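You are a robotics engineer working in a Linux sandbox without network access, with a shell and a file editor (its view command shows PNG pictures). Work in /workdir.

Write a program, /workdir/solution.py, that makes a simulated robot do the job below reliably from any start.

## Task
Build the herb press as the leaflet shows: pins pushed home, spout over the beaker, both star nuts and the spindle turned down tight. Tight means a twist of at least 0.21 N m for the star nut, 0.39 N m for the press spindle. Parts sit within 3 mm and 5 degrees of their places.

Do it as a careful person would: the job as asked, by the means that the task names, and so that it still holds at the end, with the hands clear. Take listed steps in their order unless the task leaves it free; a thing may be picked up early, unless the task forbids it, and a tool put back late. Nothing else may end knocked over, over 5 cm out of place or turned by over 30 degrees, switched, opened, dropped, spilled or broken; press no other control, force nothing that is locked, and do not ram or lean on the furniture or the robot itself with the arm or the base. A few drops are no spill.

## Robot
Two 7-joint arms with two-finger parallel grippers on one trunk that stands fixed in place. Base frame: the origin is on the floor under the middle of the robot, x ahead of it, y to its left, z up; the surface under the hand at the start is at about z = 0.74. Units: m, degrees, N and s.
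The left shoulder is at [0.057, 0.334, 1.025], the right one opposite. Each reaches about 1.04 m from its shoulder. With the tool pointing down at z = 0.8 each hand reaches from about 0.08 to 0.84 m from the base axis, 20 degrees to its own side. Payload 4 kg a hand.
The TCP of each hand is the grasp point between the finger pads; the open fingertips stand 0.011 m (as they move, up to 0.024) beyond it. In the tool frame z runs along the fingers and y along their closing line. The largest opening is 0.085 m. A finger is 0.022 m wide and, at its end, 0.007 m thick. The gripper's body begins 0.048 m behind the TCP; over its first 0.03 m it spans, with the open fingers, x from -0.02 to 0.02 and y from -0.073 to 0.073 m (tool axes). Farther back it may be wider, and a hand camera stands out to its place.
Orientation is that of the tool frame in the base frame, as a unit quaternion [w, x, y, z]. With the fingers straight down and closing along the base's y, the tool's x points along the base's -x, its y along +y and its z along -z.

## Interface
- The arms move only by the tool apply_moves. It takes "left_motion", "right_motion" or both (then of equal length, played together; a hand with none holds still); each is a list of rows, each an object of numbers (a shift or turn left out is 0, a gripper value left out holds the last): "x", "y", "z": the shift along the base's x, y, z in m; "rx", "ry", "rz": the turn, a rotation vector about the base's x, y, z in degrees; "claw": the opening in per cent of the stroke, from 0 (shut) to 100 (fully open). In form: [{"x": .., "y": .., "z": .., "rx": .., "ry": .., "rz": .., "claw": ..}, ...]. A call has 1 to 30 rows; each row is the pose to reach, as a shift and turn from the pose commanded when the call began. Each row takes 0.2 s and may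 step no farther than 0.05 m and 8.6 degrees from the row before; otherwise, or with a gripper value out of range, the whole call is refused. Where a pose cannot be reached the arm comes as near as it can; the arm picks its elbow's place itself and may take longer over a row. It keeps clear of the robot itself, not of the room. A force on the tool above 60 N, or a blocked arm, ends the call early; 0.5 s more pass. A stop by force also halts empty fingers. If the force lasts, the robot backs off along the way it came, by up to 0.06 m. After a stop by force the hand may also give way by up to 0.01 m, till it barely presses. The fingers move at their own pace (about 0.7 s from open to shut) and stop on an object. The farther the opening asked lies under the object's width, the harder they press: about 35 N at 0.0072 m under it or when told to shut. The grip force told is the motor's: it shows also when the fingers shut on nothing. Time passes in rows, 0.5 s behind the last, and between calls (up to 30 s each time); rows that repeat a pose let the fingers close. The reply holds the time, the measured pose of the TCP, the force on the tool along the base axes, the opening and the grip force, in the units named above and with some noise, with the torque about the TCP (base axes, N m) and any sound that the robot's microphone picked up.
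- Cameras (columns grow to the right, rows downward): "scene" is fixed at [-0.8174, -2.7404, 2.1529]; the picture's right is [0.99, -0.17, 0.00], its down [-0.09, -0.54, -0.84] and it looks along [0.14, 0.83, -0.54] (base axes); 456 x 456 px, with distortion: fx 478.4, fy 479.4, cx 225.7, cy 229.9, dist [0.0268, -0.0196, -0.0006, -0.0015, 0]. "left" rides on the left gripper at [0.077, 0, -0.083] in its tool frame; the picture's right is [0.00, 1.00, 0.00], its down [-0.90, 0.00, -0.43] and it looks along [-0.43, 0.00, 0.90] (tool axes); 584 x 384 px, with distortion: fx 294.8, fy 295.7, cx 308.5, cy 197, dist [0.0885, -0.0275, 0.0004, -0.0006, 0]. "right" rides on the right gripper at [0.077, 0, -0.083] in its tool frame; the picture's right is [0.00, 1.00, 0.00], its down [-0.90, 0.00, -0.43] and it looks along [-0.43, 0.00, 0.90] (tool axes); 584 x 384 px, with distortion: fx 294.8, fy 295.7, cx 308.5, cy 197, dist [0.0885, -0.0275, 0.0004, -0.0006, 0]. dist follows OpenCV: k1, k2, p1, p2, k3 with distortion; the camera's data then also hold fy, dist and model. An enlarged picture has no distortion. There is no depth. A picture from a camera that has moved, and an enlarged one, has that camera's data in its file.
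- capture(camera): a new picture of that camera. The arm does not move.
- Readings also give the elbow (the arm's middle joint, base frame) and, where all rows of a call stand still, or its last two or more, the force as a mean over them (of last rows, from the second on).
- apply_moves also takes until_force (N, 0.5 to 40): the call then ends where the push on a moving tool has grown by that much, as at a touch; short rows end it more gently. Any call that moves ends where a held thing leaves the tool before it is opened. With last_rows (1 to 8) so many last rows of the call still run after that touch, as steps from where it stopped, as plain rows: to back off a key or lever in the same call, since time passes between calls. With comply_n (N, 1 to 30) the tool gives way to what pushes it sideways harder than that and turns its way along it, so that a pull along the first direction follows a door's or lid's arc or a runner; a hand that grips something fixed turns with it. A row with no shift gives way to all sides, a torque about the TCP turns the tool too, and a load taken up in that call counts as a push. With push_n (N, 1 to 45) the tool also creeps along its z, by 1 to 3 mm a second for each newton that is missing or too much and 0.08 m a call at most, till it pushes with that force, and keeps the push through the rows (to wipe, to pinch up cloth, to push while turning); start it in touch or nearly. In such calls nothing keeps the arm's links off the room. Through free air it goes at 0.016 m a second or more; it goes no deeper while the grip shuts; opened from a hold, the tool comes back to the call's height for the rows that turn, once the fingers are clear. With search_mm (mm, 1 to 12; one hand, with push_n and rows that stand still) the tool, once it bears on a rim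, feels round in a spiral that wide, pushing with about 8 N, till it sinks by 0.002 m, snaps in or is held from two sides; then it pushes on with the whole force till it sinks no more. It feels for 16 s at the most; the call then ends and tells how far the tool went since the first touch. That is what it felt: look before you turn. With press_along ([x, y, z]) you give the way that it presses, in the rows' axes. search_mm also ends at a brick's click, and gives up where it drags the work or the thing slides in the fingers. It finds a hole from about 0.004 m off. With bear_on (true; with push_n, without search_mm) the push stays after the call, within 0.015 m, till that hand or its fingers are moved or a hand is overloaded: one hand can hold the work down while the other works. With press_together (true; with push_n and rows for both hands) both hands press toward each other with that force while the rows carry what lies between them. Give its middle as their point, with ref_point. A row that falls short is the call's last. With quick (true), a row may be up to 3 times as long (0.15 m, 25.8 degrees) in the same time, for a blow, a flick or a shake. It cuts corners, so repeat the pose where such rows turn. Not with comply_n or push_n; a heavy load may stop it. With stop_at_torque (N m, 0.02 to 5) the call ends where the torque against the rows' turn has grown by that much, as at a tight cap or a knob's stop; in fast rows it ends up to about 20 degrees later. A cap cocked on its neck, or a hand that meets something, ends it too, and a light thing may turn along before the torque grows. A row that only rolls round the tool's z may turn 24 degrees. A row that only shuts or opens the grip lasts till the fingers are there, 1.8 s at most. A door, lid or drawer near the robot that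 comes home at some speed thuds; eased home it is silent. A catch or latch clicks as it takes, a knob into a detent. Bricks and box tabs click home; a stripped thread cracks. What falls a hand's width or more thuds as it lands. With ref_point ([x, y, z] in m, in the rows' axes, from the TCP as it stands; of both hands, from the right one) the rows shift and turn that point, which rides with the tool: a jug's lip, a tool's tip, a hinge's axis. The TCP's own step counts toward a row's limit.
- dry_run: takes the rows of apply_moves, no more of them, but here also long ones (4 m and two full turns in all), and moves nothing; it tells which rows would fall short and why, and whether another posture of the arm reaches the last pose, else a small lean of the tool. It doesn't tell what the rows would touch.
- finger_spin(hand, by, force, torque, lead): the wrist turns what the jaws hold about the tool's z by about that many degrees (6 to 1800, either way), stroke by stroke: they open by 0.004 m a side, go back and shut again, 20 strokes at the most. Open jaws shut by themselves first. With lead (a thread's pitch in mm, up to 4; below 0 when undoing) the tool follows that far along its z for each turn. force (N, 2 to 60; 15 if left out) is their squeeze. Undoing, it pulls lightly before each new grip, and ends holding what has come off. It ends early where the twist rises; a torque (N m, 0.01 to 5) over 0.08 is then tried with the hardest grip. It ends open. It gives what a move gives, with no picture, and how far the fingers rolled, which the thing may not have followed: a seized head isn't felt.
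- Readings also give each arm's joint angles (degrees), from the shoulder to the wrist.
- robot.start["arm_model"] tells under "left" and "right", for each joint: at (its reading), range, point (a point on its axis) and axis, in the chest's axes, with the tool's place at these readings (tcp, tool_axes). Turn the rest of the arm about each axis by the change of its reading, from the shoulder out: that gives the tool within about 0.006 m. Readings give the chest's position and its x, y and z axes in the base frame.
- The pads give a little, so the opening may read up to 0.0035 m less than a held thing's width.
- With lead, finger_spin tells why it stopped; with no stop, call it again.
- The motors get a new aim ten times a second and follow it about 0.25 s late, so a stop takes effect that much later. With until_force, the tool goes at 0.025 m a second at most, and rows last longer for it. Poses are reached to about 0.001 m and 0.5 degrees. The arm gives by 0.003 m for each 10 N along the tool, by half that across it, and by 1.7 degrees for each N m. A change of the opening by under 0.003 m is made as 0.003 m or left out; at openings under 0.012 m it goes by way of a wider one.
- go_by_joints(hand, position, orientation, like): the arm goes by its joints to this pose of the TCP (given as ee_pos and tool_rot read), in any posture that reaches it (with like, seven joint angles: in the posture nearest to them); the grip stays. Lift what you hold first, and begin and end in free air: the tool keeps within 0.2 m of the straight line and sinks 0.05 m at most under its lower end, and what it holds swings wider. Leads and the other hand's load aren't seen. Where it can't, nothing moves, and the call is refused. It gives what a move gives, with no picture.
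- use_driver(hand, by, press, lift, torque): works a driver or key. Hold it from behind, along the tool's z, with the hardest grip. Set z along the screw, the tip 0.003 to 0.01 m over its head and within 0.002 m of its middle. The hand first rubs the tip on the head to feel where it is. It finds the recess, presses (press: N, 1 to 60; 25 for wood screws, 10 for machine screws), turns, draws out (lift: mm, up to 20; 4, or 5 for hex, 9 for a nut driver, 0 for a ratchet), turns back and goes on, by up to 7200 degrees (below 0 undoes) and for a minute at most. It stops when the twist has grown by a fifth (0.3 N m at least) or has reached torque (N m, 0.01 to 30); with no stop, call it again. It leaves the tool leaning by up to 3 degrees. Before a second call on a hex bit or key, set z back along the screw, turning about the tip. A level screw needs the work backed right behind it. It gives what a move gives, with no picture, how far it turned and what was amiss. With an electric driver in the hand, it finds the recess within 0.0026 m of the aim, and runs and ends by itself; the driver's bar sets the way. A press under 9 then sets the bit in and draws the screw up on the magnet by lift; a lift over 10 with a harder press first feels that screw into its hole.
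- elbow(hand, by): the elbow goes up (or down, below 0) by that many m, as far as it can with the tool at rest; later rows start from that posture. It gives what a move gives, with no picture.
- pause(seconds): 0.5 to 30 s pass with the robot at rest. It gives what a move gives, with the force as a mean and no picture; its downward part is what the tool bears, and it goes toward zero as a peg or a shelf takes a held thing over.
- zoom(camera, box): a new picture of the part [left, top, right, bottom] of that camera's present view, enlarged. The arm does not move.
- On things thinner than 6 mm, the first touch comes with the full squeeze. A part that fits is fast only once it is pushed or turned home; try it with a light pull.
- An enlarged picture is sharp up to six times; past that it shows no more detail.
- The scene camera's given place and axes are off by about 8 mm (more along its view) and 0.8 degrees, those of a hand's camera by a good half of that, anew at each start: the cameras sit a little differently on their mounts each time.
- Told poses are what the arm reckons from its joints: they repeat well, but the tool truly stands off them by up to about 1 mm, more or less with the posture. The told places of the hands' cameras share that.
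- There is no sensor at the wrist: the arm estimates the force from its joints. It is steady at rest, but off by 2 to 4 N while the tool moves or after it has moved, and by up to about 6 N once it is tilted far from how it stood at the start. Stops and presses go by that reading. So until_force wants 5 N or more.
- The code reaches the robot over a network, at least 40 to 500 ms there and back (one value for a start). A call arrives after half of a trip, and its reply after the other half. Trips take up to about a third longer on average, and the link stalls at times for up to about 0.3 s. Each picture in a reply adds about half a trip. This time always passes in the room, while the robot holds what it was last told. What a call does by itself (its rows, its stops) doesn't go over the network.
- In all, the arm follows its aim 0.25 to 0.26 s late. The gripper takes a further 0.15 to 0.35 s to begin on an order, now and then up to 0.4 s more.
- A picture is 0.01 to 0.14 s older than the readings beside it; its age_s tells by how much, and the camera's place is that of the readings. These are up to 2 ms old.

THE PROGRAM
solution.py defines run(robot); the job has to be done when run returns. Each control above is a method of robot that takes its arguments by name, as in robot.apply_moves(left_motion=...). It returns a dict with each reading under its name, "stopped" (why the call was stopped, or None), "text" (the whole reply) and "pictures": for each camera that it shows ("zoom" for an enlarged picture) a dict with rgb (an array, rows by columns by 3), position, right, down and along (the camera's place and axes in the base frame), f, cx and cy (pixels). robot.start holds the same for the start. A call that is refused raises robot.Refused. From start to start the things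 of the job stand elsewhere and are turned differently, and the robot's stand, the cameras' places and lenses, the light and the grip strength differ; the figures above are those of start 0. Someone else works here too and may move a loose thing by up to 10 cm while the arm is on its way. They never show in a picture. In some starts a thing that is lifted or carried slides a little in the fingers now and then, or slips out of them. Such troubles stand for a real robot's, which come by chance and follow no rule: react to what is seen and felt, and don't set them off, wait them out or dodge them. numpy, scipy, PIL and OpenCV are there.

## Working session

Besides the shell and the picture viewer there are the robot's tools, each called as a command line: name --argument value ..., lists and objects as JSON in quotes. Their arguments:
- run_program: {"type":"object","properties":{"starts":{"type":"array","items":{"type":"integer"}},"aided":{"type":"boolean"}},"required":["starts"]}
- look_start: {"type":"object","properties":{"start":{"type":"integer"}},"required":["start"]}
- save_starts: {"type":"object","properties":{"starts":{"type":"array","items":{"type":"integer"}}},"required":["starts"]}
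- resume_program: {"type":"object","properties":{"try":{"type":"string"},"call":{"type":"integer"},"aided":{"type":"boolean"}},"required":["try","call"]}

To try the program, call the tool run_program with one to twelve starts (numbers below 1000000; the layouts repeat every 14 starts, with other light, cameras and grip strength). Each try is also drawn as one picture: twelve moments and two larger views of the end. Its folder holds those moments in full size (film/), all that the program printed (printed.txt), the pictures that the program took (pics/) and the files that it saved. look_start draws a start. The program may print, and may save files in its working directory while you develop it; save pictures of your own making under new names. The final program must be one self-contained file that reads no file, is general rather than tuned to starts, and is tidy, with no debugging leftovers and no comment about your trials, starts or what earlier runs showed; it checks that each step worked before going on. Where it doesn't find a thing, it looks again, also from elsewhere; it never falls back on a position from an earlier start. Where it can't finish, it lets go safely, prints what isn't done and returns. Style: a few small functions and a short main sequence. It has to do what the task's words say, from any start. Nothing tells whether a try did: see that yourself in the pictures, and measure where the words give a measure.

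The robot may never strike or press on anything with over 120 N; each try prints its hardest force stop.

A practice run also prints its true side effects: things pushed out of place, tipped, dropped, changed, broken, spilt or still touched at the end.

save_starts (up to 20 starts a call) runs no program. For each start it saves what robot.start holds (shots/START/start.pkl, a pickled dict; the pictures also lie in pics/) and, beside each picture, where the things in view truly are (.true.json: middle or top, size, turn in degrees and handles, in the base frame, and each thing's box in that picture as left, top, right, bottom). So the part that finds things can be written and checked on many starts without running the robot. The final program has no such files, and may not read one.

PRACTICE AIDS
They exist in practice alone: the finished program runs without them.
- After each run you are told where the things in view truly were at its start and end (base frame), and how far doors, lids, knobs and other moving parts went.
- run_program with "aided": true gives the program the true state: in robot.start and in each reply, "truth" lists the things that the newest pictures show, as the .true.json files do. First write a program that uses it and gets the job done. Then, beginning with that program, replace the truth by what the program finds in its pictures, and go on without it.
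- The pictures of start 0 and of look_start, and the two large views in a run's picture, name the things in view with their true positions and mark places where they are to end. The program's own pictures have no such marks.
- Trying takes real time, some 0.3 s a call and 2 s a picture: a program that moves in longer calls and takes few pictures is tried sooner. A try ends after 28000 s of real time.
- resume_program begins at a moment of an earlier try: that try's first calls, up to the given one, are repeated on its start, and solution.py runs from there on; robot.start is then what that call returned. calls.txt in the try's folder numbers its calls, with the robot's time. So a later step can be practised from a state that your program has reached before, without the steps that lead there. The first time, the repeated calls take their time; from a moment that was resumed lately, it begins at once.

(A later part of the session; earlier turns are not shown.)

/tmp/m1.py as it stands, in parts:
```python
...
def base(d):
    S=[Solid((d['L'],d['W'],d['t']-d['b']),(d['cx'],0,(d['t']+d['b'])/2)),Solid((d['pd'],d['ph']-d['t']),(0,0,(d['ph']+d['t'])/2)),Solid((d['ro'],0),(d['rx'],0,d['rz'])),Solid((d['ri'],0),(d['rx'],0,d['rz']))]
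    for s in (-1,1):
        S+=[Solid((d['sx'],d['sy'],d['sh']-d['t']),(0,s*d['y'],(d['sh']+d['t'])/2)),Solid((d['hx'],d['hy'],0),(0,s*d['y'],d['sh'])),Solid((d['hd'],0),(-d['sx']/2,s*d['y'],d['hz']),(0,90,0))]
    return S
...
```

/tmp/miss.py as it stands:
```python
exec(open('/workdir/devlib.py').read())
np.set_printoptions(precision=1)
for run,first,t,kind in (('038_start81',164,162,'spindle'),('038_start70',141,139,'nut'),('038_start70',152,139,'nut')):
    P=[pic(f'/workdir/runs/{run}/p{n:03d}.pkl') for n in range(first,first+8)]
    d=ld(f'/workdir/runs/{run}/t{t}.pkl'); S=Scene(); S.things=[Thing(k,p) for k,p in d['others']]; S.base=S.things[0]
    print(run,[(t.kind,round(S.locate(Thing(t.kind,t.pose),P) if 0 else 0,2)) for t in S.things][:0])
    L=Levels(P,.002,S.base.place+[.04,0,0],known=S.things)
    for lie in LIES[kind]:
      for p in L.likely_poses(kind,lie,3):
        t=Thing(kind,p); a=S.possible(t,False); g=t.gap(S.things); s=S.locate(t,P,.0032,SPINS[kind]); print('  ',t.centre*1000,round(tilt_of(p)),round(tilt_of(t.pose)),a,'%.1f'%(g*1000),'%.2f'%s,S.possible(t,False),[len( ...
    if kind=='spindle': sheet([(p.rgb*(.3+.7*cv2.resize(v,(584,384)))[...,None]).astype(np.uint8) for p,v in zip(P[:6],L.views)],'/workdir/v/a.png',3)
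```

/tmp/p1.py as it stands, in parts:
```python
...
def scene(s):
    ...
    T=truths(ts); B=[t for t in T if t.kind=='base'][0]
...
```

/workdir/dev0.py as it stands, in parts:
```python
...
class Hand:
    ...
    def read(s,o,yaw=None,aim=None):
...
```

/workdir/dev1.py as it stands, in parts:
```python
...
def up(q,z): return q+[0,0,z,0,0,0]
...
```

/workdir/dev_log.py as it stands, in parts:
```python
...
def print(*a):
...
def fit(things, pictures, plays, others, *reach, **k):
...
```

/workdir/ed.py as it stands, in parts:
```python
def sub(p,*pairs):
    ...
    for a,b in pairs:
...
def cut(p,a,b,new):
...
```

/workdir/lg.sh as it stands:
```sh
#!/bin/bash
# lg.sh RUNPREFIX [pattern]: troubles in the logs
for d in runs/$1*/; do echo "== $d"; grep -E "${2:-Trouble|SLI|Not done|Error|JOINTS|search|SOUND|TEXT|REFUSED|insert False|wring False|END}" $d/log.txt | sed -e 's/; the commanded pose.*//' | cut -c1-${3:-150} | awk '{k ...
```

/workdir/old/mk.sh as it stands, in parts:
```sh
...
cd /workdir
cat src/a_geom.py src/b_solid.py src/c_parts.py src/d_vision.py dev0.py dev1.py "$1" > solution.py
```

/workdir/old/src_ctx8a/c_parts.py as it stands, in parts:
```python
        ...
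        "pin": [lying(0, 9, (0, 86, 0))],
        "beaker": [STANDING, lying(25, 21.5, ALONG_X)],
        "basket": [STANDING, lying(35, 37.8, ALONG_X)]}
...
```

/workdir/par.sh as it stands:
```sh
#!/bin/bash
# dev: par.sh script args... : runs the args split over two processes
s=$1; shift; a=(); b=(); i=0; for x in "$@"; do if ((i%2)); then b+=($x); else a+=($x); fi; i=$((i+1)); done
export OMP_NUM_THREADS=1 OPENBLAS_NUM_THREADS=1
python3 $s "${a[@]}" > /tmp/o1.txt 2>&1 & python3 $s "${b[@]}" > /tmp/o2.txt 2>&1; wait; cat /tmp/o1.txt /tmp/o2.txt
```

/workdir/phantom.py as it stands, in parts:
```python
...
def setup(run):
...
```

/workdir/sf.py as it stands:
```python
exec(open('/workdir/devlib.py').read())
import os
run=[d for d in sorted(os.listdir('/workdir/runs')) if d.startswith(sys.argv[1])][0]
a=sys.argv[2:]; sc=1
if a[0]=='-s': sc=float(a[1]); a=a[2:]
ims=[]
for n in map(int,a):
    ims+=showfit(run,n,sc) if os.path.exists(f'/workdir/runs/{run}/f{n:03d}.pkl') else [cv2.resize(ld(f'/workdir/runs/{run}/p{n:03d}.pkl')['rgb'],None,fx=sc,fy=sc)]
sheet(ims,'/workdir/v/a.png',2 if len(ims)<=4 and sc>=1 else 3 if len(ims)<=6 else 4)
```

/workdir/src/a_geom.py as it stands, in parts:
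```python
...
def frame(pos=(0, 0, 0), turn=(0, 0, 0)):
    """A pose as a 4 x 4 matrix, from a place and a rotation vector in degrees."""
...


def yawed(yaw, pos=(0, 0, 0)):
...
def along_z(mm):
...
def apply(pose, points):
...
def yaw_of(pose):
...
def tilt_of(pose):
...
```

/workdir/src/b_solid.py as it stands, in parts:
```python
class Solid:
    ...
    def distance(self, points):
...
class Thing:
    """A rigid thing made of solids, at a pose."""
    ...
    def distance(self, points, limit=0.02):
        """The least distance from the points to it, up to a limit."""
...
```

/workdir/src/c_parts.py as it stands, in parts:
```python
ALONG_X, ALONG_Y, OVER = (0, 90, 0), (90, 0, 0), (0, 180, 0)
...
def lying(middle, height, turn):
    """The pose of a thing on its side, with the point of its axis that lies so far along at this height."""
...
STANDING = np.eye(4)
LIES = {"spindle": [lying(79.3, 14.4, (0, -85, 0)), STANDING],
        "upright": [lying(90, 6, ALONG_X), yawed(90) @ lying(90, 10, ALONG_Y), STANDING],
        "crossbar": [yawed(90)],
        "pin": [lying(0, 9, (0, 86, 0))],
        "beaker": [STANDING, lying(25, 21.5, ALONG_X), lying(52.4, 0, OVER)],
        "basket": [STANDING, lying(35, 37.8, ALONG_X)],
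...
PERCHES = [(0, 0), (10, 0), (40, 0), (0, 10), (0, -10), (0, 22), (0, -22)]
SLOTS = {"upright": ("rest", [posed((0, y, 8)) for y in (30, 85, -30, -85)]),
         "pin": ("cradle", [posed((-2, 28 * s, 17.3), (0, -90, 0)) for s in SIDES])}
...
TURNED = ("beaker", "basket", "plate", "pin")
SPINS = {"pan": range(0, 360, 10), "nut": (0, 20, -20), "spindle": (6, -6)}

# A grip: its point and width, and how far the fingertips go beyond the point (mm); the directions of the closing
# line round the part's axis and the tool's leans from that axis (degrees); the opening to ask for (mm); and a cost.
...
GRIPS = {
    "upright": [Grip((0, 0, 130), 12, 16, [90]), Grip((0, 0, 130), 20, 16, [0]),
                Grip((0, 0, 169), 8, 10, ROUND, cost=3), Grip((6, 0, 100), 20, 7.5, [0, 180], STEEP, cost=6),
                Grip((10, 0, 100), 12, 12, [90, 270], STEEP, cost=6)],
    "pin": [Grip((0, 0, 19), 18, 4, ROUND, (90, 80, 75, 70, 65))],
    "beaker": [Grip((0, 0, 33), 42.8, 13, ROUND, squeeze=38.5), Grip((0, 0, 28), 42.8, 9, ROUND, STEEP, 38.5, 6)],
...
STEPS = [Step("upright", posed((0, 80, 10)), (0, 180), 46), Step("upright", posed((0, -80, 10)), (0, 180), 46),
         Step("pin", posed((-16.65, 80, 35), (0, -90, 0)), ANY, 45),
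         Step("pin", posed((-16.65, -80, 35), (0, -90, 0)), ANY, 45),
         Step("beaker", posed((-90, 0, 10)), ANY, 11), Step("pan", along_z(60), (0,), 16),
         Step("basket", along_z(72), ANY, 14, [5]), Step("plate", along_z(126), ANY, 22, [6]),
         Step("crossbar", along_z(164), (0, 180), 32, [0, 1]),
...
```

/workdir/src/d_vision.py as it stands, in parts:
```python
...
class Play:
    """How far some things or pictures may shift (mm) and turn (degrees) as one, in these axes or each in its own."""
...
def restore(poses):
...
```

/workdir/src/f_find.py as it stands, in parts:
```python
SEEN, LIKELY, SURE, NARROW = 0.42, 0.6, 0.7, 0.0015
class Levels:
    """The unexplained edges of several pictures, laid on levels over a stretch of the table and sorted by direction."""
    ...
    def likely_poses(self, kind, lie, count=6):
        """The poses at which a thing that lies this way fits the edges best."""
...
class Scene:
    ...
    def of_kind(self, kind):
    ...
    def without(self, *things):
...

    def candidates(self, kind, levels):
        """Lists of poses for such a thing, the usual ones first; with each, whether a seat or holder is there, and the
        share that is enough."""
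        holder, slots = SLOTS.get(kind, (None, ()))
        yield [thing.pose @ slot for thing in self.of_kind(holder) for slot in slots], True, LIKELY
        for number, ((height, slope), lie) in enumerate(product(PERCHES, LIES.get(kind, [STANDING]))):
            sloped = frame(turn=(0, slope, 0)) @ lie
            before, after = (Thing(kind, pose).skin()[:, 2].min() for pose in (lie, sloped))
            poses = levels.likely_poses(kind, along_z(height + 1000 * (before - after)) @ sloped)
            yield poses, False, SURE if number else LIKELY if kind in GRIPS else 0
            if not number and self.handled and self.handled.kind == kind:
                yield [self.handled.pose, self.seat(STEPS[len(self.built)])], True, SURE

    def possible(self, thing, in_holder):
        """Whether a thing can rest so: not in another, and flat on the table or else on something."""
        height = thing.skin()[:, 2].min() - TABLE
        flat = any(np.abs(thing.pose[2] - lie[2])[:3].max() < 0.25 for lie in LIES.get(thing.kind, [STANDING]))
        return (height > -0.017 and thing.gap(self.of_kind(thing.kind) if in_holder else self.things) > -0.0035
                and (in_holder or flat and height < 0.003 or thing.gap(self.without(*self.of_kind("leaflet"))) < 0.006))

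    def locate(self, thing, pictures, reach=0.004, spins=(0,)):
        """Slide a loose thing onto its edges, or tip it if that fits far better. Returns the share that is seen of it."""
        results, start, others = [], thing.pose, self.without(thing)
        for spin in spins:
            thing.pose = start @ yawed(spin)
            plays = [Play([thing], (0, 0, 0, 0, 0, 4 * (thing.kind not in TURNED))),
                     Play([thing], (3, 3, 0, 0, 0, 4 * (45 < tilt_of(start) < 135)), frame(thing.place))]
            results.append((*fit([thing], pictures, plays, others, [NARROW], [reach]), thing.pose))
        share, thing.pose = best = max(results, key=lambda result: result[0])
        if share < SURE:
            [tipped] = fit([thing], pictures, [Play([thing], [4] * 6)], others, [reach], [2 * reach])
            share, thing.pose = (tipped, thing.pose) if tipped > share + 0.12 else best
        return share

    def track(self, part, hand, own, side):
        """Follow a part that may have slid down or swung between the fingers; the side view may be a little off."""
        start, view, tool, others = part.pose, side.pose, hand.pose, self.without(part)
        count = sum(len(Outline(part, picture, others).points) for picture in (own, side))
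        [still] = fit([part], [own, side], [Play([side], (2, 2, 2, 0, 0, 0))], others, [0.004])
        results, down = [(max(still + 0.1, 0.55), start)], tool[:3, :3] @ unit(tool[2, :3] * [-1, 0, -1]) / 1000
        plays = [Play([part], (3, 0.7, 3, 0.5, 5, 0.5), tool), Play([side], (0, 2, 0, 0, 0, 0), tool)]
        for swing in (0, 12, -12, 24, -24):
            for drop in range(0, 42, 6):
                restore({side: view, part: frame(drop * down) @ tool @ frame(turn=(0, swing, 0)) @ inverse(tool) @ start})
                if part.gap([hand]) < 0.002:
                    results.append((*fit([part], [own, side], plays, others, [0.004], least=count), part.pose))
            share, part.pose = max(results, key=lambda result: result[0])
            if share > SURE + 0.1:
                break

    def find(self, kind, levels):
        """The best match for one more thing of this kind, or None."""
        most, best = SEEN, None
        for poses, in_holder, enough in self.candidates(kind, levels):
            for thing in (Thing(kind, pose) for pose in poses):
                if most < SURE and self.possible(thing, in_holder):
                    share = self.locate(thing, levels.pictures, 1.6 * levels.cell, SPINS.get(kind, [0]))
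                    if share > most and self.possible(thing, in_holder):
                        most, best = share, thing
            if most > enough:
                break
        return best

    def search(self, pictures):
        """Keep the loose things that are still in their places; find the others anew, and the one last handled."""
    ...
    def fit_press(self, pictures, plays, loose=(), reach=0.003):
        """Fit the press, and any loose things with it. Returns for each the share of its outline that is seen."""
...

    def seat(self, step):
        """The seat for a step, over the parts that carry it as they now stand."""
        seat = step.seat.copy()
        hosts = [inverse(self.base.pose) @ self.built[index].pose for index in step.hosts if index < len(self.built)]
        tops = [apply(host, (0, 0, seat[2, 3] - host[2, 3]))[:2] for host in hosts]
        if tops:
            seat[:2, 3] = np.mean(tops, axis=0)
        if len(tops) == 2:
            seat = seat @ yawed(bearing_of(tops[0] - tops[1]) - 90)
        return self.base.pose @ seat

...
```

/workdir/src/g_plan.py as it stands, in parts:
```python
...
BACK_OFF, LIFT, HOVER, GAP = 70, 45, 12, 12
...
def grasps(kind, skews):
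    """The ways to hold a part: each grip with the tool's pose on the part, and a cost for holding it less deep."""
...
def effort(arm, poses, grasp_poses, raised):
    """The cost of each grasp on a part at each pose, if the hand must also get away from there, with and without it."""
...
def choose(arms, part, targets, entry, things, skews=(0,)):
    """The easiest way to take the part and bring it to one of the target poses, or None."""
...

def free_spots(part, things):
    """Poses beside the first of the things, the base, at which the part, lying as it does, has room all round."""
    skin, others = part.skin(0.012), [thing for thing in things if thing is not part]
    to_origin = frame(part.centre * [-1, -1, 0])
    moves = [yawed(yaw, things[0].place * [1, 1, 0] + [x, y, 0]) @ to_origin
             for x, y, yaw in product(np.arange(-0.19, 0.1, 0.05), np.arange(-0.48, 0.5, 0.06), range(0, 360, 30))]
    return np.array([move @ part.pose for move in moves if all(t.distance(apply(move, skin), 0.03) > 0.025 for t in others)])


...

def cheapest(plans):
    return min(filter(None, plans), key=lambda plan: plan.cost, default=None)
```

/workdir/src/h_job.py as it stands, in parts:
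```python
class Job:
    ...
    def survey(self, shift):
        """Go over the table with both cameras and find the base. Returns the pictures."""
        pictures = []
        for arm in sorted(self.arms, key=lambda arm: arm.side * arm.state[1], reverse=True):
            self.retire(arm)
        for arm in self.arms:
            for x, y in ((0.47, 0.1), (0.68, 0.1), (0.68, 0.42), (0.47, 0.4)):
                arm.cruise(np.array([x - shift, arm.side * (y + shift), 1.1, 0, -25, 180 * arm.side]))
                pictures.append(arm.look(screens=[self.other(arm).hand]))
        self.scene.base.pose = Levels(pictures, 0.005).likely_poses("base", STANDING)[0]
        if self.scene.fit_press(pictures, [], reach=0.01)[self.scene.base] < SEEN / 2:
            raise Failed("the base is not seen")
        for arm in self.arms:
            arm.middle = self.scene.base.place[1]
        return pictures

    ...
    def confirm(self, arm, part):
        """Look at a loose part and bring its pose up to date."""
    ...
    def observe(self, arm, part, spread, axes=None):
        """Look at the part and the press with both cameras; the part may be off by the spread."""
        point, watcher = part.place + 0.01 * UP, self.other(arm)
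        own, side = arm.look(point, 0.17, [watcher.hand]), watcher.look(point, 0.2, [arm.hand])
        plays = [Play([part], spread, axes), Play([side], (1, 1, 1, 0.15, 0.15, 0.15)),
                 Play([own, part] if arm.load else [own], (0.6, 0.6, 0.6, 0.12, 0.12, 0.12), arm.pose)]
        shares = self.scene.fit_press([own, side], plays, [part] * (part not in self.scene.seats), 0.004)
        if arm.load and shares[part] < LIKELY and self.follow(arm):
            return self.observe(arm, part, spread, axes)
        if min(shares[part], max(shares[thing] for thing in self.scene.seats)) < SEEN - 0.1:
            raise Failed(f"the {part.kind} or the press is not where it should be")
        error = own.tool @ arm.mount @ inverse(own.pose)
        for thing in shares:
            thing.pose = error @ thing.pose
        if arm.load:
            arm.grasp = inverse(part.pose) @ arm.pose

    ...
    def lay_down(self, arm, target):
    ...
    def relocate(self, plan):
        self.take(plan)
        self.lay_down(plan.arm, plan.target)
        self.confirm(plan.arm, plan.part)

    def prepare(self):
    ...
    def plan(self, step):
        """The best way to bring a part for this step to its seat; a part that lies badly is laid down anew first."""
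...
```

```bash
cd /workdir && cp -r src old/src_ctx9a && sed -i '$d' /tmp/miss.py && time python3 /tmp/miss.py; ./lg.sh 038_start70 'Trouble|SLI|found|PLAN|SEATED|observe|confirm' 170 | tail -50
```

```text
038_start81 []
   [880.3 247.4 751.4] 85 85 True 19.9 0.75 True [0, 110, 114, 0, 0, 43, 0, 0]
   [609.7 206.8 746. ] 85 84 False -20.0 0.40 False [31, 17, 0, 33, 33, 16, 0, 0]
   [611.7 241.7 749.8] 85 84 False -20.0 0.33 False [31, 16, 4, 30, 31, 16, 0, 0]
   [636.6 194.3 784.4] 0 0 False -19.4 0.36 False [69, 65, 71, 75, 72, 70, 0, 0]
   [636.4 178.6 784.4] 0 0 False -19.4 0.35 False [69, 61, 72, 74, 72, 70, 0, 0]
   [615.9 175.5 784.4] 0 0 False -19.4 0.34 False [69, 67, 70, 71, 71, 70, 0, 0]
038_start70 []
   [695.2  41.  750. ] 0 0 True 20.0 0.73 True [30, 44, 44, 33, 49, 47, 0, 0]
   [ 291.7 -118.5  750. ] 0 0 True 20.0 0.37 True [0, 0, 0, 0, 47, 0, 0, 0]
   [657.7 513.7 750. ] 0 0 False -20.0 0.00 False [0, 0, 0, 0, 0, 0, 0, 0]
   [ 455.3 -325.6  755.5] 90 90 False -3.8 0.43 False [0, 0, 0, 0, 38, 45, 56, 52]
   [ 467.3 -292.   755.5] 90 90 False -3.8 0.41 False [26, 8, 0, 0, 47, 50, 56, 43]
   [685.6 406.3 755.5] 90 90 False -19.8 0.00 False [0, 0, 0, 0, 0, 0, 0, 0]
   [695.1  40.6 750. ] 180 180 True 20.0 0.81 True [45, 62, 58, 41, 65, 67, 0, 1]
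   [ 293.5 -118.1  750. ] 180 180 True 20.0 0.37 True [0, 0, 0, 0, 66, 0, 0, 0]
   [314.1 307.2 750. ] 180 180 True 20.0 0.25 True [0, 0, 0, 66, 28, 0, 0, 0]
038_start70 []
   [694.2  41.7 750. ] 0 0 True 19.5 0.73 True [45, 45, 49, 39, 48, 43, 17, 49]
   [655.7 517.7 750. ] 0 0 False -20.0 0.00 False [0, 0, 0, 0, 0, 0, 0, 0]
   [659.7 401.7 750. ] 0 0 False -20.0 0.00 False [0, 0, 0, 0, 0, 0, 0, 0]
   [683.7 411.  755.5] 90 90 False -19.8 0.00 False [0, 0, 0, 0, 0, 0, 0, 0]
   [681.6 418.3 755.5] 90 90 False -19.8 0.00 False [0, 0, 0, 0, 0, 0, 0, 0]
   [681.6 420.3 755.5] 90 90 False -19.8 0.00 False [0, 0, 0, 0, 0, 0, 0, 0]
   [694.2  41.2 750. ] 180 180 True 19.5 0.80 True [66, 64, 61, 51, 66, 61, 17, 61]
   [313.3   0.4 750. ] 180 180 True 20.0 0.31 True [66, 0, 0, 1, 67, 0, 0, 0]
   [313.7 -94.5 750. ] 180 180 True 20.0 0.33 True [63, 0, 0, 0, 66, 0, 0, 0]
[c486 t737 p108]  confirm 0.94 [-0.5 -0.8  0.   0.   0.   0. ] w46.2
[c489 t741 p109]  confirm 0.92 [-0.1 -0.4  0.   0.   0.  -0. ] w46.2
[c493 t747 p110]  confirm 0.87 [ 0.3 -0.6  0.   0.   0.  -0. ] w34.0
[c510 t765 p116]  observe 0.86 base 0.95 [-0.1  1.2 -3.  -0.4  0.1 -0. ] base [598.35  99.97] 0.01
[c515 t769 p118]  observe 0.87 base 0.95 [-0.1 -0.4 -0.  -0.1  0.   0. ] base [598.49 100.52] -0.01
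[c525 t784 p120]  observe 0.91 base 0.95 [-0.1 -0.1 -0.7  0.2  0.4  0.1] base [598.21 100.19] 0.04
[c525 t784 p120] SEATED crossbar [  1.2   1.2   0.8  -0.3   0.1 180. ] cpu 3
[c525 t784 p120] PLAN nut left w 28.8 [598.2  266.14] [ -0.  -0. 273.] [ -0.   0. 195.] cost 5.8 cpu 1.5
[c536 t805 p121]  confirm 0.68 [ 0.4  0.3  0.   0.   0.  -2.1] w40.7
[c539 t809 p122]  confirm 0.62 [ 0.1 -0.1  0.   0.   0.  -0.2] w40.7
[c543 t814 p123]  confirm 0.45 [ 0.2  0.3  0.   0.   0.  -0.1] w28.5
[c560 t834 p129]  observe 0.64 base 0.88 [-0.9  0.3  0.8  0.5  0.8  0.1] base [597.85 100.3 ] -0.02
[c569 t846 p131]  observe 0.81 base 0.90 [ 0.9 -0.8 -0.1  0.1 -0.9  0.4] base [597.96 100.51] -0.05
[c569 t846 p131] SEATED nut [   0.1    0.3    1.    -0.7   -0.6 -134.5] cpu 5
[c576 t851 p133]  observe 0.81 base 0.88 [ 0.1  0.2  0.1 -0.1 -0.2 -0.2] base [597.96 100.03] -0.05
[c731 t1193 p135]  observe 0.78 base 0.77 [ 0.5  0.6 -0.   0.4  0.9  2.8] base [597.67  99.69] 0.13
[c731 t1193 p135] PLAN nut left w 28.8 [772.9 265.1] [ -9.  -8. 310.] [-12.  -0. 270.] cost 7.9 cpu 0.7
[c739 t1208 p136]  confirm 0.67 [-0.5  0.5 -0.   0.   0.   0.1] w41.4
[c742 t1212 p137]  confirm 0.63 [ 0.2  0.1 -0.   0.   0.  -0. ] w41.4
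[c746 t1217 p138]  confirm 0.51 [-0.3  1.  -0.   0.   0.   0.4] w28.5
[c753 t1229 p140] SLIP nut at [679.  19. 947.] from [774. 264. 740.] w 0.0 t since lift 11
Trouble: the nut has slipped out of the fingers.
[c800 t1296 p148] found 7s base(597,100) leaflet(851,12) rest(666,425) cradle(463,-305) spindle(545,410) nut(695,41)
[c800 t1296 p148] PLAN nut left w 28.8 [695.24  41.04] [  0.   0. 161.] [  0.   0. 105.] cost 9.7 cpu 1.1
[c815 t1337 p149]  confirm 0.60 [ 3.  -1.7  0.   0.   0.   0.6] w40.3
[c818 t1341 p150]  confirm 0.57 [-3.   1.8 -4.7  2.   2.6  0.1] w40.3
[c822 t1346 p151] FAILED in confirm : the nut is not where it was {'nut': 0.45}
Trouble: the nut is not where it was.
[c870 t1415 p159] found 6s base(597,99) leaflet(850,11) rest(665,425) cradle(462,-305) spindle(544,408) nut(694,41)
[c870 t1415 p159] PLAN nut right w 28.8 [694.19  41.7 ] [ 24.   5. -78.] [  18.  -18. -135.] cost 11.5 cpu 1.1
[c886 t1455 p160]  confirm 0.71 [ 0.3 -1.7  0.   0.   0.   0.4] w40.3
[c889 t1459 p161]  confirm 0.71 [-0.4  1.6 -2.4  2.2  0.6 -0.1] w40.7
[c893 t1464 p162]  confirm 0.70 [ 0.2  0.5 -0.  -0.  -0.  -0.3] w28.5
[c915 t1492 p170]  observe 0.31 base 0.00 [-0.2 -0.1 -0.4  0.  -0.   0.1] base [597.39  99.79] 0.22
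[c924 t1505 p172] FAILED in observe : the nut or the press is not where it should be {'base': 0.98, 'upright': 0.61, 'pin': 0.65, 'beaker': 0.81, 'pan': 0.91, 'basket': 0
Trouble: the nut or the press is not where it should be.
[c964 t1560 p180] found 10s base(597,100) leaflet(850,11) rest(666,425) cradle(463,-305) spindle(545,408)
Trouble: no loose nut is seen.
[c1002 t1621 p188] found 10s base(597,99) leaflet(851,11) rest(666,425) cradle(463,-305) spindle(545,408) nut(595,18)
[c1002 t1621 p188] PLAN nut left w 28.8 [595.08  18.2 ] [ -7. -10. 147.] [ -8.  -8. 135.] cost 6.5 cpu 1.6
[c1015 t1655 p189]  confirm 0.44 [ 0.1  0.3  7.5  4.7  4.7 17.1] w40.7
[c1018 t1659 p190] FAILED in confirm : the nut is not where it was {'nut': 0.44}
[c1061 t1722 p198] found 9s base(597,99) leaflet(850,12) rest(665,425) cradle(463,-305) spindle(544,408) nut(595,18)
[c1061 t1722 p198] PLAN nut right w 28.8 [595.52  18.41] [   5.   -7. -178.] [   6.  -10. -150.] cost 6.6 cpu 1.3
[c1073 t1751 p199]  confirm 0.49 [ -0.8   0.3  -0.1   2.3   4.  -16. ] w40.7
[c1076 t1756 p200] FAILED in confirm : the nut is not where it was {'nut': 0.47}
[c1119 t1816 p208] found 10s base(597,99) leaflet(851,11) rest(666,425) cradle(463,-305) spindle(545,409) nut(593,19)
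[c1119 t1816 p208] PLAN nut right w 28.8 [593.05  19.31] [   8.   -7. -137.] [   6.  -10. -150.] cost 6.5 cpu 1.5
[c1131 t1847 p209]  confirm 0.51 [ 0.6 -1.1  6.2 -3.4  3.4  1.9] w40.3
[c1134 t1851 p210] FAILED in confirm : the nut is not where it was {'nut': 0.48}
real	0m21.972s
user	0m24.860s
sys	0m0.317s
```

```bash
cd /workdir && python3 sf.py 038_start70 -s 0.8 136 137 149 150 160 161
```

```text
(no output)
```

View /workdir/v/a.png

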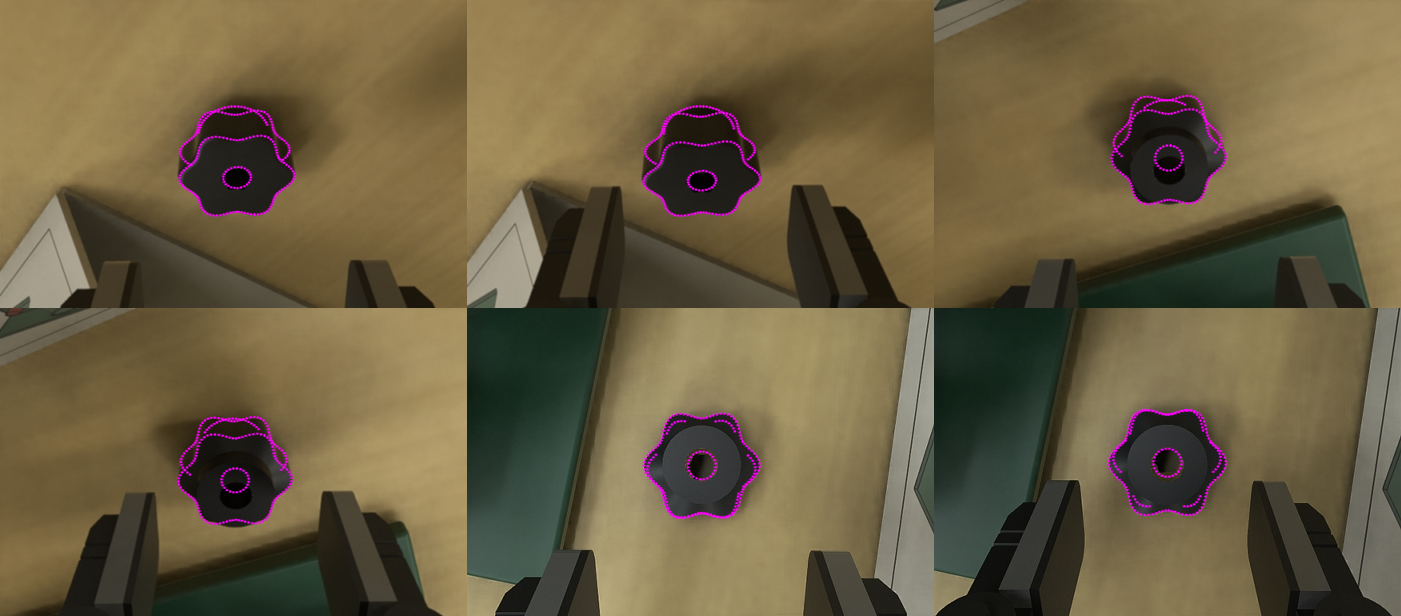

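```bash
cd /workdir && cat phantom.py | head -30; cat > /tmp/lies.py <<'E'
exec(open('/workdir/phantom.py').read().split("if __name__")[0])
np.set_printoptions(precision=2)
for run in sys.argv[1:]:
    S,sv=setup(run); L=Levels(sv,.002,S.base.place+[.04,0,0],known=[S.base]); S.search(sv); out=[]
    for kind in ('nut','beaker'):
        for t in S.of_kind(kind):
            keep=t.pose; r=[]
            for lie in (LIES[kind][0],LIES[kind][2]):
                t.pose=yawed(yaw_of(keep),keep[:3,3])@lie
                r.append(S.locate(t,sv,.0032,SPINS.get(kind,[0])))
            t.pose=keep; out.append('%s %.2f/%.2f'%(kind,*r))
    print(run,out,flush=True)
E
time ./par.sh /tmp/lies.py 038_start70 038_start73 038_start77 038_start79 038_start80 038_start81 038_start82 038_start83 034_start57 034_start58 034_start60 034_start61
```

```text
"""dev: shares of true things and of the best phantoms"""
exec(open('/workdir/devlib.py').read())
np.set_printoptions(precision=2)
def setup(run):
    P=[pic(f'/workdir/runs/{run}/p{k:03d}.pkl') for k in range(16)]; sv=P[:8]; cal=[P[8:12],P[12:16]]
    T=[Thing(k,p) for k,p in ld('/workdir/scenes/%d.pkl'%(int(run.split('start')[1])%14))]; S=Scene(); S.base.pose=T[0].pose; S.fit_press(sv,[],reach=.01)
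    for k in (0,1):
        v=cal[k]+sv[4*k:4*k+4]
        for reach in (.012,.004,.002): S.fit_press(v,[Play(v,(5,5,5,.7,.7,.7))],reach=reach)
    S.things+=T[1:]; return S,sv
if __name__=='__main__':
  for run in sys.argv[1:]:
    S,sv=setup(run); print(run,'true',' '.join('%s %.2f'%(t.kind[:4],S.locate(t,sv)) for t in S.things[1:]),flush=True)
    lv=Levels(sv,.002,S.base.place+[.04,0,0]); out=[]
    for kind in GRIPS:
        t0=time.time(); out=[]
        for n,poses in enumerate(S.candidates(kind,lv)):
          best=(0,)
          for pose in poses:
            t=Thing(kind,pose)
            if S.possible(t,not n):
                s=S.locate(t,sv,.0032,SPINS.get(kind,[0])[:3])
                if s>best[0] and S.possible(t,not n): best=(s,n,*((t.centre-S.base.place)*1000).round().astype(int).tolist())
          if best[0]>.48: out.append('%.2f%s'%(best[0],str(best[1:]).replace(' ','')))
        if out: print('   %s %.0fs'%(kind[:4],time.time()-t0),*out,flush=True)
038_start70 ['nut 0.87/0.57', 'nut 0.87/0.56', 'beaker 0.76/0.72']
038_start77 ['nut 0.91/0.58', 'nut 0.90/0.57', 'beaker 0.80/0.77']
038_start80 ['nut 0.86/0.59', 'nut 0.86/0.59', 'beaker 0.76/0.70']
038_start82 ['nut 0.87/0.57', 'nut 0.87/0.55', 'beaker 0.76/0.73']
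034_start57 ['nut 0.88/0.58', 'nut 0.88/0.63', 'beaker 0.77/0.77']
034_start60 ['nut 0.84/0.57', 'nut 0.92/0.61', 'beaker 0.85/0.76']
038_start73 ['nut 0.92/0.62', 'nut 0.88/0.58', 'beaker 0.78/0.75']
038_start79 ['nut 0.87/0.56', 'nut 0.86/0.58', 'beaker 0.74/0.69']
038_start81 ['nut 0.92/0.62', 'nut 0.89/0.57', 'beaker 0.82/0.75']
038_start83 ['nut 0.83/0.53', 'nut 0.81/0.54', 'beaker 0.77/0.73']
034_start58 ['nut 0.88/0.61', 'nut 0.84/0.62', 'beaker 0.74/0.67']
034_start61 ['nut 0.91/0.61', 'nut 0.88/0.61', 'beaker 0.74/0.70']
real	1m13.296s
user	2m20.672s
sys	0m0.545s
```

```bash
cd /workdir && cat > /tmp/sh.py <<'E'
import re,glob,collections,numpy as np
O=collections.defaultdict(list);C=collections.defaultdict(list)
for f in sorted(glob.glob('runs/03[4-9]*/log.txt')+glob.glob('runs/04*/log.txt')):
    kind=None; ph='';n=0
    for l in open(f):
        if m:=re.search(r'PLAN (\w+)',l): kind=m[1]; ph='load'; n=0
        if ' insert ' in l: ph='seated'
        if 'SEATED' in l: ph='turn'
        if m:=re.search(r'observe ([\d.]+) base ([\d.]+)',l): O[kind,ph].append((float(m[1]),f[5:16]))
        if m:=re.search(r' confirm ([\d.]+)',l): C[kind,min(n,2)].append((float(m[1]),f[5:16])); n+=1
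for D in (O,C):
    for k in sorted(D,key=str): v=sorted(D[k]); print(k,len(v),' '.join('%.2f'%x[0] for x in v[:5]),'med %.2f'%v[len(v)//2][0],v[0][1])
E
python3 /tmp/sh.py
```

```text
('basket', 'load') 22 0.82 0.85 0.85 0.85 0.86 med 0.87 038_start79
('basket', 'seated') 15 0.82 0.83 0.84 0.84 0.84 med 0.86 034_start61
('beaker', 'load') 16 0.64 0.67 0.69 0.69 0.69 med 0.71 038_start79
('beaker', 'seated') 15 0.67 0.68 0.68 0.70 0.70 med 0.73 038_start70
('crossbar', 'load') 23 0.86 0.87 0.88 0.88 0.88 med 0.90 038_start70
('crossbar', 'seated') 15 0.90 0.91 0.91 0.91 0.91 med 0.92 038_start79
('nut', 'load') 60 0.31 0.61 0.62 0.63 0.63 med 0.69 038_start70
('nut', 'seated') 29 0.76 0.76 0.76 0.76 0.77 med 0.79 034_start57
('nut', 'turn') 58 0.74 0.75 0.76 0.76 0.76 med 0.80 034_start63
('pan', 'load') 21 0.68 0.70 0.71 0.71 0.73 med 0.74 038_start70
('pan', 'seated') 15 0.76 0.76 0.76 0.76 0.77 med 0.78 034_start63
('pin', 'load') 33 0.75 0.75 0.75 0.77 0.77 med 0.85 038_start73
('pin', 'seated') 30 0.84 0.85 0.85 0.85 0.85 med 0.86 038_start79
('plate', 'load') 19 0.79 0.82 0.83 0.84 0.84 med 0.86 038_start70
('plate', 'seated') 15 0.87 0.88 0.88 0.88 0.90 med 0.91 034_start62
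('spindle', 'load') 23 0.30 0.35 0.60 0.73 0.73 med 0.79 038_start82
('spindle', 'seated') 12 0.85 0.85 0.86 0.86 0.87 med 0.87 034_start61
('spindle', 'turn') 24 0.86 0.86 0.86 0.87 0.87 med 0.89 034_start60
('upright', 'load') 43 0.72 0.76 0.77 0.78 0.79 med 0.83 038_start80
('upright', 'seated') 30 0.85 0.85 0.86 0.86 0.87 med 0.89 034_start57
('basket', 0) 16 0.62 0.65 0.69 0.70 0.70 med 0.79 038_start81
('basket', 1) 16 0.59 0.70 0.71 0.76 0.79 med 0.82 038_start80
('basket', 2) 16 0.54 0.55 0.58 0.66 0.72 med 0.77 038_start80
('beaker', 0) 15 0.64 0.66 0.66 0.67 0.67 med 0.67 034_start58
('beaker', 1) 15 0.66 0.66 0.67 0.67 0.67 med 0.68 034_start64
('beaker', 2) 23 0.59 0.61 0.63 0.63 0.64 med 0.67 038_start80
('crossbar', 0) 16 0.75 0.88 0.92 0.94 0.95 med 0.96 038_start83
('crossbar', 1) 16 0.89 0.90 0.91 0.92 0.92 med 0.94 034_start63
('crossbar', 2) 16 0.84 0.86 0.87 0.87 0.87 med 0.88 034_start63
('nut', 0) 36 0.44 0.49 0.51 0.60 0.65 med 0.70 038_start70
('nut', 1) 33 0.57 0.62 0.63 0.63 0.63 med 0.80 038_start70
('nut', 2) 40 0.45 0.50 0.51 0.53 0.55 med 0.67 038_start70
('pan', 0) 17 0.79 0.80 0.80 0.80 0.80 med 0.82 038_start79
('pan', 1) 16 0.75 0.78 0.78 0.78 0.78 med 0.80 038_start80
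('pan', 2) 16 0.69 0.71 0.72 0.72 0.73 med 0.77 038_start79
('pin', 0) 30 0.72 0.73 0.74 0.76 0.77 med 0.84 038_start79
('pin', 1) 30 0.75 0.76 0.76 0.76 0.77 med 0.82 034_start60
('pin', 2) 30 0.72 0.73 0.73 0.73 0.73 med 0.76 034_start60
('plate', 0) 17 0.74 0.76 0.76 0.80 0.81 med 0.84 034_start63
('plate', 1) 17 0.66 0.71 0.74 0.76 0.79 med 0.82 034_start63
('plate', 2) 21 0.72 0.73 0.74 0.74 0.75 med 0.80 034_start63
('spindle', 0) 14 0.64 0.68 0.70 0.76 0.79 med 0.82 038_start81
('spindle', 1) 14 0.55 0.64 0.68 0.78 0.81 med 0.85 038_start81
('spindle', 2) 14 0.68 0.71 0.72 0.76 0.79 med 0.82 038_start81
('upright', 0) 31 0.56 0.78 0.78 0.78 0.79 med 0.84 034_start66
('upright', 1) 30 0.77 0.78 0.80 0.80 0.81 med 0.85 034_start61
('upright', 2) 30 0.72 0.75 0.75 0.76 0.76 med 0.82 038_start77
(None, 0) 3 0.64 0.74 0.80 med 0.74 038_start73
(None, 1) 3 0.66 0.77 0.78 med 0.77 038_start73
(None, 2) 15 0.66 0.66 0.71 0.71 0.71 med 0.74 034_start66
```

```bash
cd /workdir && cat > /tmp/e1.py <<'E'
from ed import *
sub('src/c_parts.py',
('''"beaker": [STANDING, lying(25, 21.5, ALONG_X), lying(52.4, 0, OVER)],''','''"beaker": [STANDING, lying(25, 21.5, ALONG_X)],'''),
('''SPINS = {"pan": range(0, 360, 10), "nut": (0, 20, -20), "spindle": (6, -6)}
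''','''SPINS = {"pan": range(0, 360, 10), "nut": (0, 20, -20), "spindle": (6, -6)}
SYMMETRY = {"pan": 360, "upright": 180, "crossbar": 180, "spindle": 180}
'''))
cut('src/f_find.py','    def candidates(','    def possible(','''    def candidates(self, kind, levels):
        """Lists of poses for such a thing, the usual ones first; with each, whether a seat or holder is there, and the
        share that is enough. What was in the hand last may lie any way up."""
        (holder, slots), lies = SLOTS.get(kind, (None, ())), LIES.get(kind, [STANDING])
        yield [thing.pose @ slot for thing in self.of_kind(holder) for slot in slots], True, LIKELY
        if fallen := self.handled and self.handled.kind == kind:
            yield [self.handled.pose, self.seat(STEPS[len(self.built)])], True, 1
        for number, ((height, slope), lie) in enumerate(product(PERCHES, lies), 1):
            sloped = frame(turn=(0, slope, 0)) @ lie
            before, after = (Thing(kind, pose).skin()[:, 2].min() for pose in (lie, sloped))
            poses = levels.likely_poses(kind, along_z(height + 1000 * (before - after)) @ sloped)
            if fallen:
                yield poses, False, SURE if number >= len(lies) else 1
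            else:
                yield poses, False, SURE if number > 1 else LIKELY if kind in GRIPS else 0

''')
cut('src/f_find.py','    def locate(','    def track(','''    def locate(self, thing, pictures, reach=0.004, spins=(0,)):
        """Slide a loose thing onto its edges; seen from several sides, it is tipped if that fits far better.
        Returns the share that is seen of it."""
        results, start, others = [], thing.pose, self.without(thing)
        for spin in spins:
            thing.pose = start @ yawed(spin)
            plays = [Play([thing], (0, 0, 0, 0, 0, 4 * (thing.kind not in TURNED))),
                     Play([thing], (3, 3, 0, 0, 0, 4 * (45 < tilt_of(start) < 135)), frame(thing.place))]
            results.append((*fit([thing], pictures, plays, others, [NARROW], [reach]), thing.pose))
        share, thing.pose = best = max(results, key=lambda result: result[0])
        if share < SURE and len(pictures) > 1:
            [tipped] = fit([thing], pictures, [Play([thing], [4] * 6)], others, [reach], [2 * reach])
            share, thing.pose = (tipped, thing.pose) if tipped > share + 0.12 else best
        return share

''')
sub('src/f_find.py',
('''                if most < SURE and self.possible(thing, in_holder):
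                    share = self.locate(thing, levels.pictures, 1.6 * levels.cell, SPINS.get(kind, [0]))
                    if share > most and self.possible(thing, in_holder):
                        most, best = share, thing
''','''                if self.possible(thing, in_holder):
                    share = self.locate(thing, levels.pictures, 1.6 * levels.cell, SPINS.get(kind, [0]))
                    if share > most and self.possible(thing, in_holder):
                        most, best = share, thing
                        if share > SURE:
                            break
'''),
('''    def seat(self, step):''','''    def find_press(self, pictures):
        """Find the base, where it was or elsewhere. Returns the share that is seen of it."""
        results = []
        for self.base.pose in [self.base.pose] + Levels(pictures, 0.005).likely_poses("base", STANDING, 2):
            results.append((self.fit_press(pictures, [], reach=0.01)[self.base], {t: t.pose for t in self.seats}))
        share, poses = max(results, key=lambda result: result[0])
        restore(poses)
        return share

    def seat(self, step):'''))
sub('src/h_job.py',
('''        self.scene.base.pose = Levels(pictures, 0.005).likely_poses("base", STANDING)[0]
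        if self.scene.fit_press(pictures, [], reach=0.01)[self.scene.base] < SEEN / 2:
''','''        if self.scene.find_press(pictures) < SEEN / 2:
'''),
('''for thing in self.scene.seats)) < SEEN - 0.1:''','''for thing in self.scene.seats)) < SEEN:'''),
('''        self.lay_down(plan.arm, plan.target)
        self.confirm(''','''        self.lay_down(plan.arm, plan.target)
        plan.part.pose = plan.target
        self.confirm('''))
cut('src/g_plan.py','def free_spots(','def cheapest(','''def free_spots(part, lie, things):
    """Poses beside the first of the things, the base, at which the part has room all round if it lies this way."""
    shape, others = Thing(part.kind, lie), [thing for thing in things if thing is not part]
    skin, to_origin = shape.skin(0.012), frame(shape.centre * [-1, -1, 0])
    moves = [yawed(yaw, things[0].place + [x, y, 0]) @ to_origin
             for x, y, yaw in product(np.arange(-0.19, 0.1, 0.05), np.arange(-0.48, 0.5, 0.06), range(0, 360, 30))]
    return np.array([move @ lie for move in moves if all(t.distance(apply(move, skin), 0.03) > 0.025 for t in others)])


def choose_detour(arm, part, targets, entry, now, later):
    """A plan that lays the part down where it can be taken well when things stand as they will later, or None."""
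    (_, poses, costs), others = grasps(part.kind, (0,)), [thing for thing in later if thing is not part]
    twins = np.array([yawed(spin) for spin in range(0, 360, SYMMETRY.get(part.kind, 60))])
    first = costs + effort(arm, part.pose @ twins, poses, along_z(LIFT) @ part.pose @ twins).min(axis=0)
    last = costs + effort(arm, targets, poses, targets @ along_z(entry)).min(axis=0)
    for lie in LIES.get(part.kind, [STANDING])[:2]:
        spots = free_spots(part, lie, now + later)
        there = effort(arm, spots, poses, along_z(LIFT) @ spots)
        totals = np.minimum((first + there).min(axis=1), 50) + (there + last).min(axis=1)
        good = (spot for spot in spots[np.argsort(totals)[:30]] if choose([arm], Thing(part.kind, spot), targets, entry, others))
        if plan := choose([arm], part, [spot @ twins for spot in islice(good, 8)], 0, now, (0, 5, -5, 10, -10, 15, -15)):
            return plan
    return None


''')
E
python3 /tmp/e1.py && ./mk.sh dev_log.py && sed -i 's/S.base.pose=Levels(sv,.005).likely_poses(.base.,STANDING)\[0\]; s0=S.fit_press(sv,\[\],reach=.01)\[S.base\]/s0=S.find_press(sv)/' find.py && time ./par.sh find.py 038_start70 038_start73 038_start77 038_start79 038_start80 038_start81 038_start82 038_start83 034_start57 034_start58 034_start60 034_start61 034_start62 034_start63 034_start64 034_start66
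```

```text
1431 solution.py
038_start70 29s 16 base 0.51 spin[1 0 0.66] MISSING []
038_start77 29s 16 base 0.74 spin[0 0 0.66] MISSING []
038_start80 29s 16 base 0.52 leaf[3 0 0.87] pan[0 0 0.70] upri[3 0 0.80] upri[3 0 0.86] spin[4 0 0.74] nut[2 0 0.86] MISSING []
038_start82 29s 16 base 0.73 upri[2 0 0.85] upri[2 0 0.86] spin[2 0 0.81] nut[3 0 0.87] MISSING []
034_start57 29s 16 base 0.58 MISSING []
034_start60 29s 16 base 0.76 MISSING []
034_start62 27s 16 base 0.66 MISSING []
034_start64 27s 16 base 0.71 spin[2 0 0.69] MISSING []
038_start73 27s 16 base 0.62 leaf[3 0 0.88] spin[2 0 0.74] MISSING []
038_start79 28s 16 base 0.53 spin[6 0 0.76] MISSING ['spindle']
038_start81 29s 16 base 0.58 MISSING []
038_start83 30s 16 base 0.80 leaf[2 0 0.86] upri[2 0 0.78] upri[3 0 0.84] spin[2 0 0.68] MISSING []
034_start58 29s 16 base 0.75 spin[2 0 0.72] MISSING []
034_start61 30s 16 base 0.61 leaf[2 0 0.83] MISSING []
034_start63 27s 16 base 0.68 spin[2 0 0.64] MISSING []
034_start66 27s 16 base 0.76 leaf[3 0 0.87] spin[1 0 0.71] MISSING []
real	4m2.459s
user	7m59.205s
sys	0m1.823s
```

```bash
cd /workdir && time ./par.sh dry.py 0 1 2 3 4 5 6 7 8 9 10 11 12 13 | cut -c1-220
```

```text
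Still running in the background as job /tmp/bash_jobs.1000/0ad9a5801153 (pid 10124).
```

```bash
cd /workdir; J=/tmp/bash_jobs.1000/0ad9a5801153; ls $J; cat $J/rc 2>/dev/null; cat $J/stdout $J/stderr 2>/dev/null | cut -c1-220; pgrep -af dry.py; echo ---; cat /tmp/o1.txt /tmp/o2.txt | cut -c1-220 | wc -l
```

```text
pid
rc
stderr
stdout
waiter
0
layout 0
   11spindle      spindle  left  w16 cost 2.4 [545. 409.] [  2.  -1. 161.] [105.  48.  45. -13.] -> [485. 302.] [ 0. -0. 60.] [107.  46.  44.  80.]
   11spindle      spindle  left  w16 cost 12.2 [485. 302.] [-26.  15. 240.] [ 85.   3.  62. -51.] -> [597. 100.] [-55.  -0.  90.] [ 84. -37.  58. 110.]
   ok 66+49s [] {}
layout 2
   11spindle      spindle  left  w16 cost 2.7 [734. 337.] [-1. -4. 72.] [60. 28. 59. 91.] -> [507. 444.] [ 0.  5. 90.] [99. 36. 50. 68.]
   11spindle      spindle  left  w16 cost 12.3 [507. 444.] [30. -0. 90.] [105.  68.  66.  24.] -> [647. 100.] [-53. -14. 105.] [ 89. -43.  44. 106.]
   ok 54+47s [] {}
layout 4
   11spindle      spindle  right w16 cost 12.3 [302.   2.] [ 11.  28. -22.] [ 95.   0.  53. 123.] -> [547.  50.] [  53.   14. -255.] [ 77. -36.  61. -73.]
   ok 20+26s [] {}
layout 6
   11spindle      spindle  left  w16 cost 12.7 [423. 320.] [ 22.  20. 137.] [89. 37. 75. -3.] -> [647. -50.] [-54. -10. 100.] [ 81. -43.  39.  98.]
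   ok 16+22s [] {}
layout 8
   11spindle      spindle  left  w16 cost 3.6 [678. 116.] [ -0. -15. 175.] [ 68.  42.  47. -41.] -> [479. 228.] [-13.   7.  60.] [106.  25.  40.  87.]
   11spindle      spindle  left  w16 cost 12.3 [479. 228.] [ 26. -15.  60.] [112.  72.  68.  18.] -> [597. -50.] [-55.  -0.  90.] [ 82. -41.  47. 103.]
   ok 46+37s [] {}
layout 10
   5pan           pan      right w4 cost 4.3 [ 787. -192.] [ -0.  -0. -87.] [43. 26. 73. 71.] -> [ 500. -167.] [  -0.    0. -150.] [103.  41.  46. -33.]
   11spindle      spindle  left  w16 cost 10.0 [839. 349.] [ -2. -15. 262.] [ 34.  25.  61. -85.] -> [486. 458.] [ -5.   9. 119.] [93. 26. 55. 52.]
   11spindle      spindle  left  w16 cost 12.2 [486. 458.] [ 26.  15. 120.] [89. 50. 73. 19.] -> [698.  -0.] [-53. -14. 105.] [ 76. -40.  41.  95.]
   ok 104+61s [] {'11spindle': 2.3}
layout 12
   11spindle      spindle  left  w16 cost 13.3 [782. 273.] [  5. -30.   1.] [ 90.  83.  32. 104.] -> [597.  49.] [-55.  -5.  95.] [ 90. -42.  48. 108.]
   ok 15+20s [] {}
layout 1
   11spindle      spindle  left  w16 cost 12.4 [495. 516.] [ 17.  25. 146.] [69. 42. 83. 17.] -> [598. 100.] [-55.  -0.  90.] [ 84. -37.  58. 110.]
   ok 16+22s [] {}
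layout 3
   prep           spindle  right w16 cost 6.7 [759.  11.] [  18.  -17. -186.] [ 42.  18.  47. -33.] -> [ 508. -395.] [ 15.  15. -91.] [85. 13. 62. 87.]
   5pan           pan      right w4 cost 3.3 [ 752. -261.] [   0.    0. -260.] [  59.   28.   65. -101.] -> [ 700. -304.] [   0.    0. -210.] [ 67.  29.  61. -46.]
   8crossbar      crossbar right w34 cost 12.2 [495. 121.] [  11.   -5. -116.] [88. 35. 37. -6.] -> [698. -51.] [ 12.  -0. -90.] [39. 13. 82. 66.]
   11spindle      spindle  right w16 cost 12.2 [ 508. -395.] [-30.   0. -90.] [102.  64.  67.  23.] -> [698. -51.] [  53.  -14. -105.] [ 77. -40.  45.  98.]
   ok 115+55s [] {}
layout 5
   ok 18+24s [] {}
layout 7
   11spindle      spindle  left  w16 cost 14.1 [759. 462.] [-27. -14. 113.] [44. -6. 65. 97.] -> [647.  50.] [-55.  -5. 275.] [ 78. -38.  53. -76.]
   ok 16+21s [] {}
layout 9
   11spindle      spindle  left  w16 cost 12.8 [449. 348.] [ -3.  30. 181.] [ 73.  20.  81. -14.] -> [548.  -0.] [-54.   9.  80.] [ 84. -37.  57. 110.]
   ok 21+28s [] {}
layout 11
   2pin           pin      right w18 cost 14.6 [ 421. -394.] [  -0.  -10. -182.] [135.  85.  43. -74.] -> [581.  29.] [  15.  -10. -181.] [ 90.  35.  32. -60.]
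   11spindle      spindle  left  w16 cost 13.3 [833. 271.] [  1. -30. 175.] [ 79.  68.  28. -53.] -> [598. -51.] [-55.  -5. 275.] [ 87. -44.  40. -77.]
   ok 17+23s [] {}
layout 13
   8crossbar      crossbar left  w34 cost 24.5 [830. 308.] [ -0. -10. 268.] [ 28.  27.  70. -96.] -> [507. 110.] [ 0. 10. 90.] [84. 24. 58. 47.]
   11spindle      spindle  left  w16 cost 16.2 [501. 471.] [  6.  30. 179.] [55. 31. 93. -5.] -> [697.  50.] [-54. -10. 100.] [ 71. -37.  52.  98.]
   ok 20+22s [] {'8crossbar': 2.2}

real	9m42.946s
user	16m20.246s
sys	0m10.991s
---
51
```

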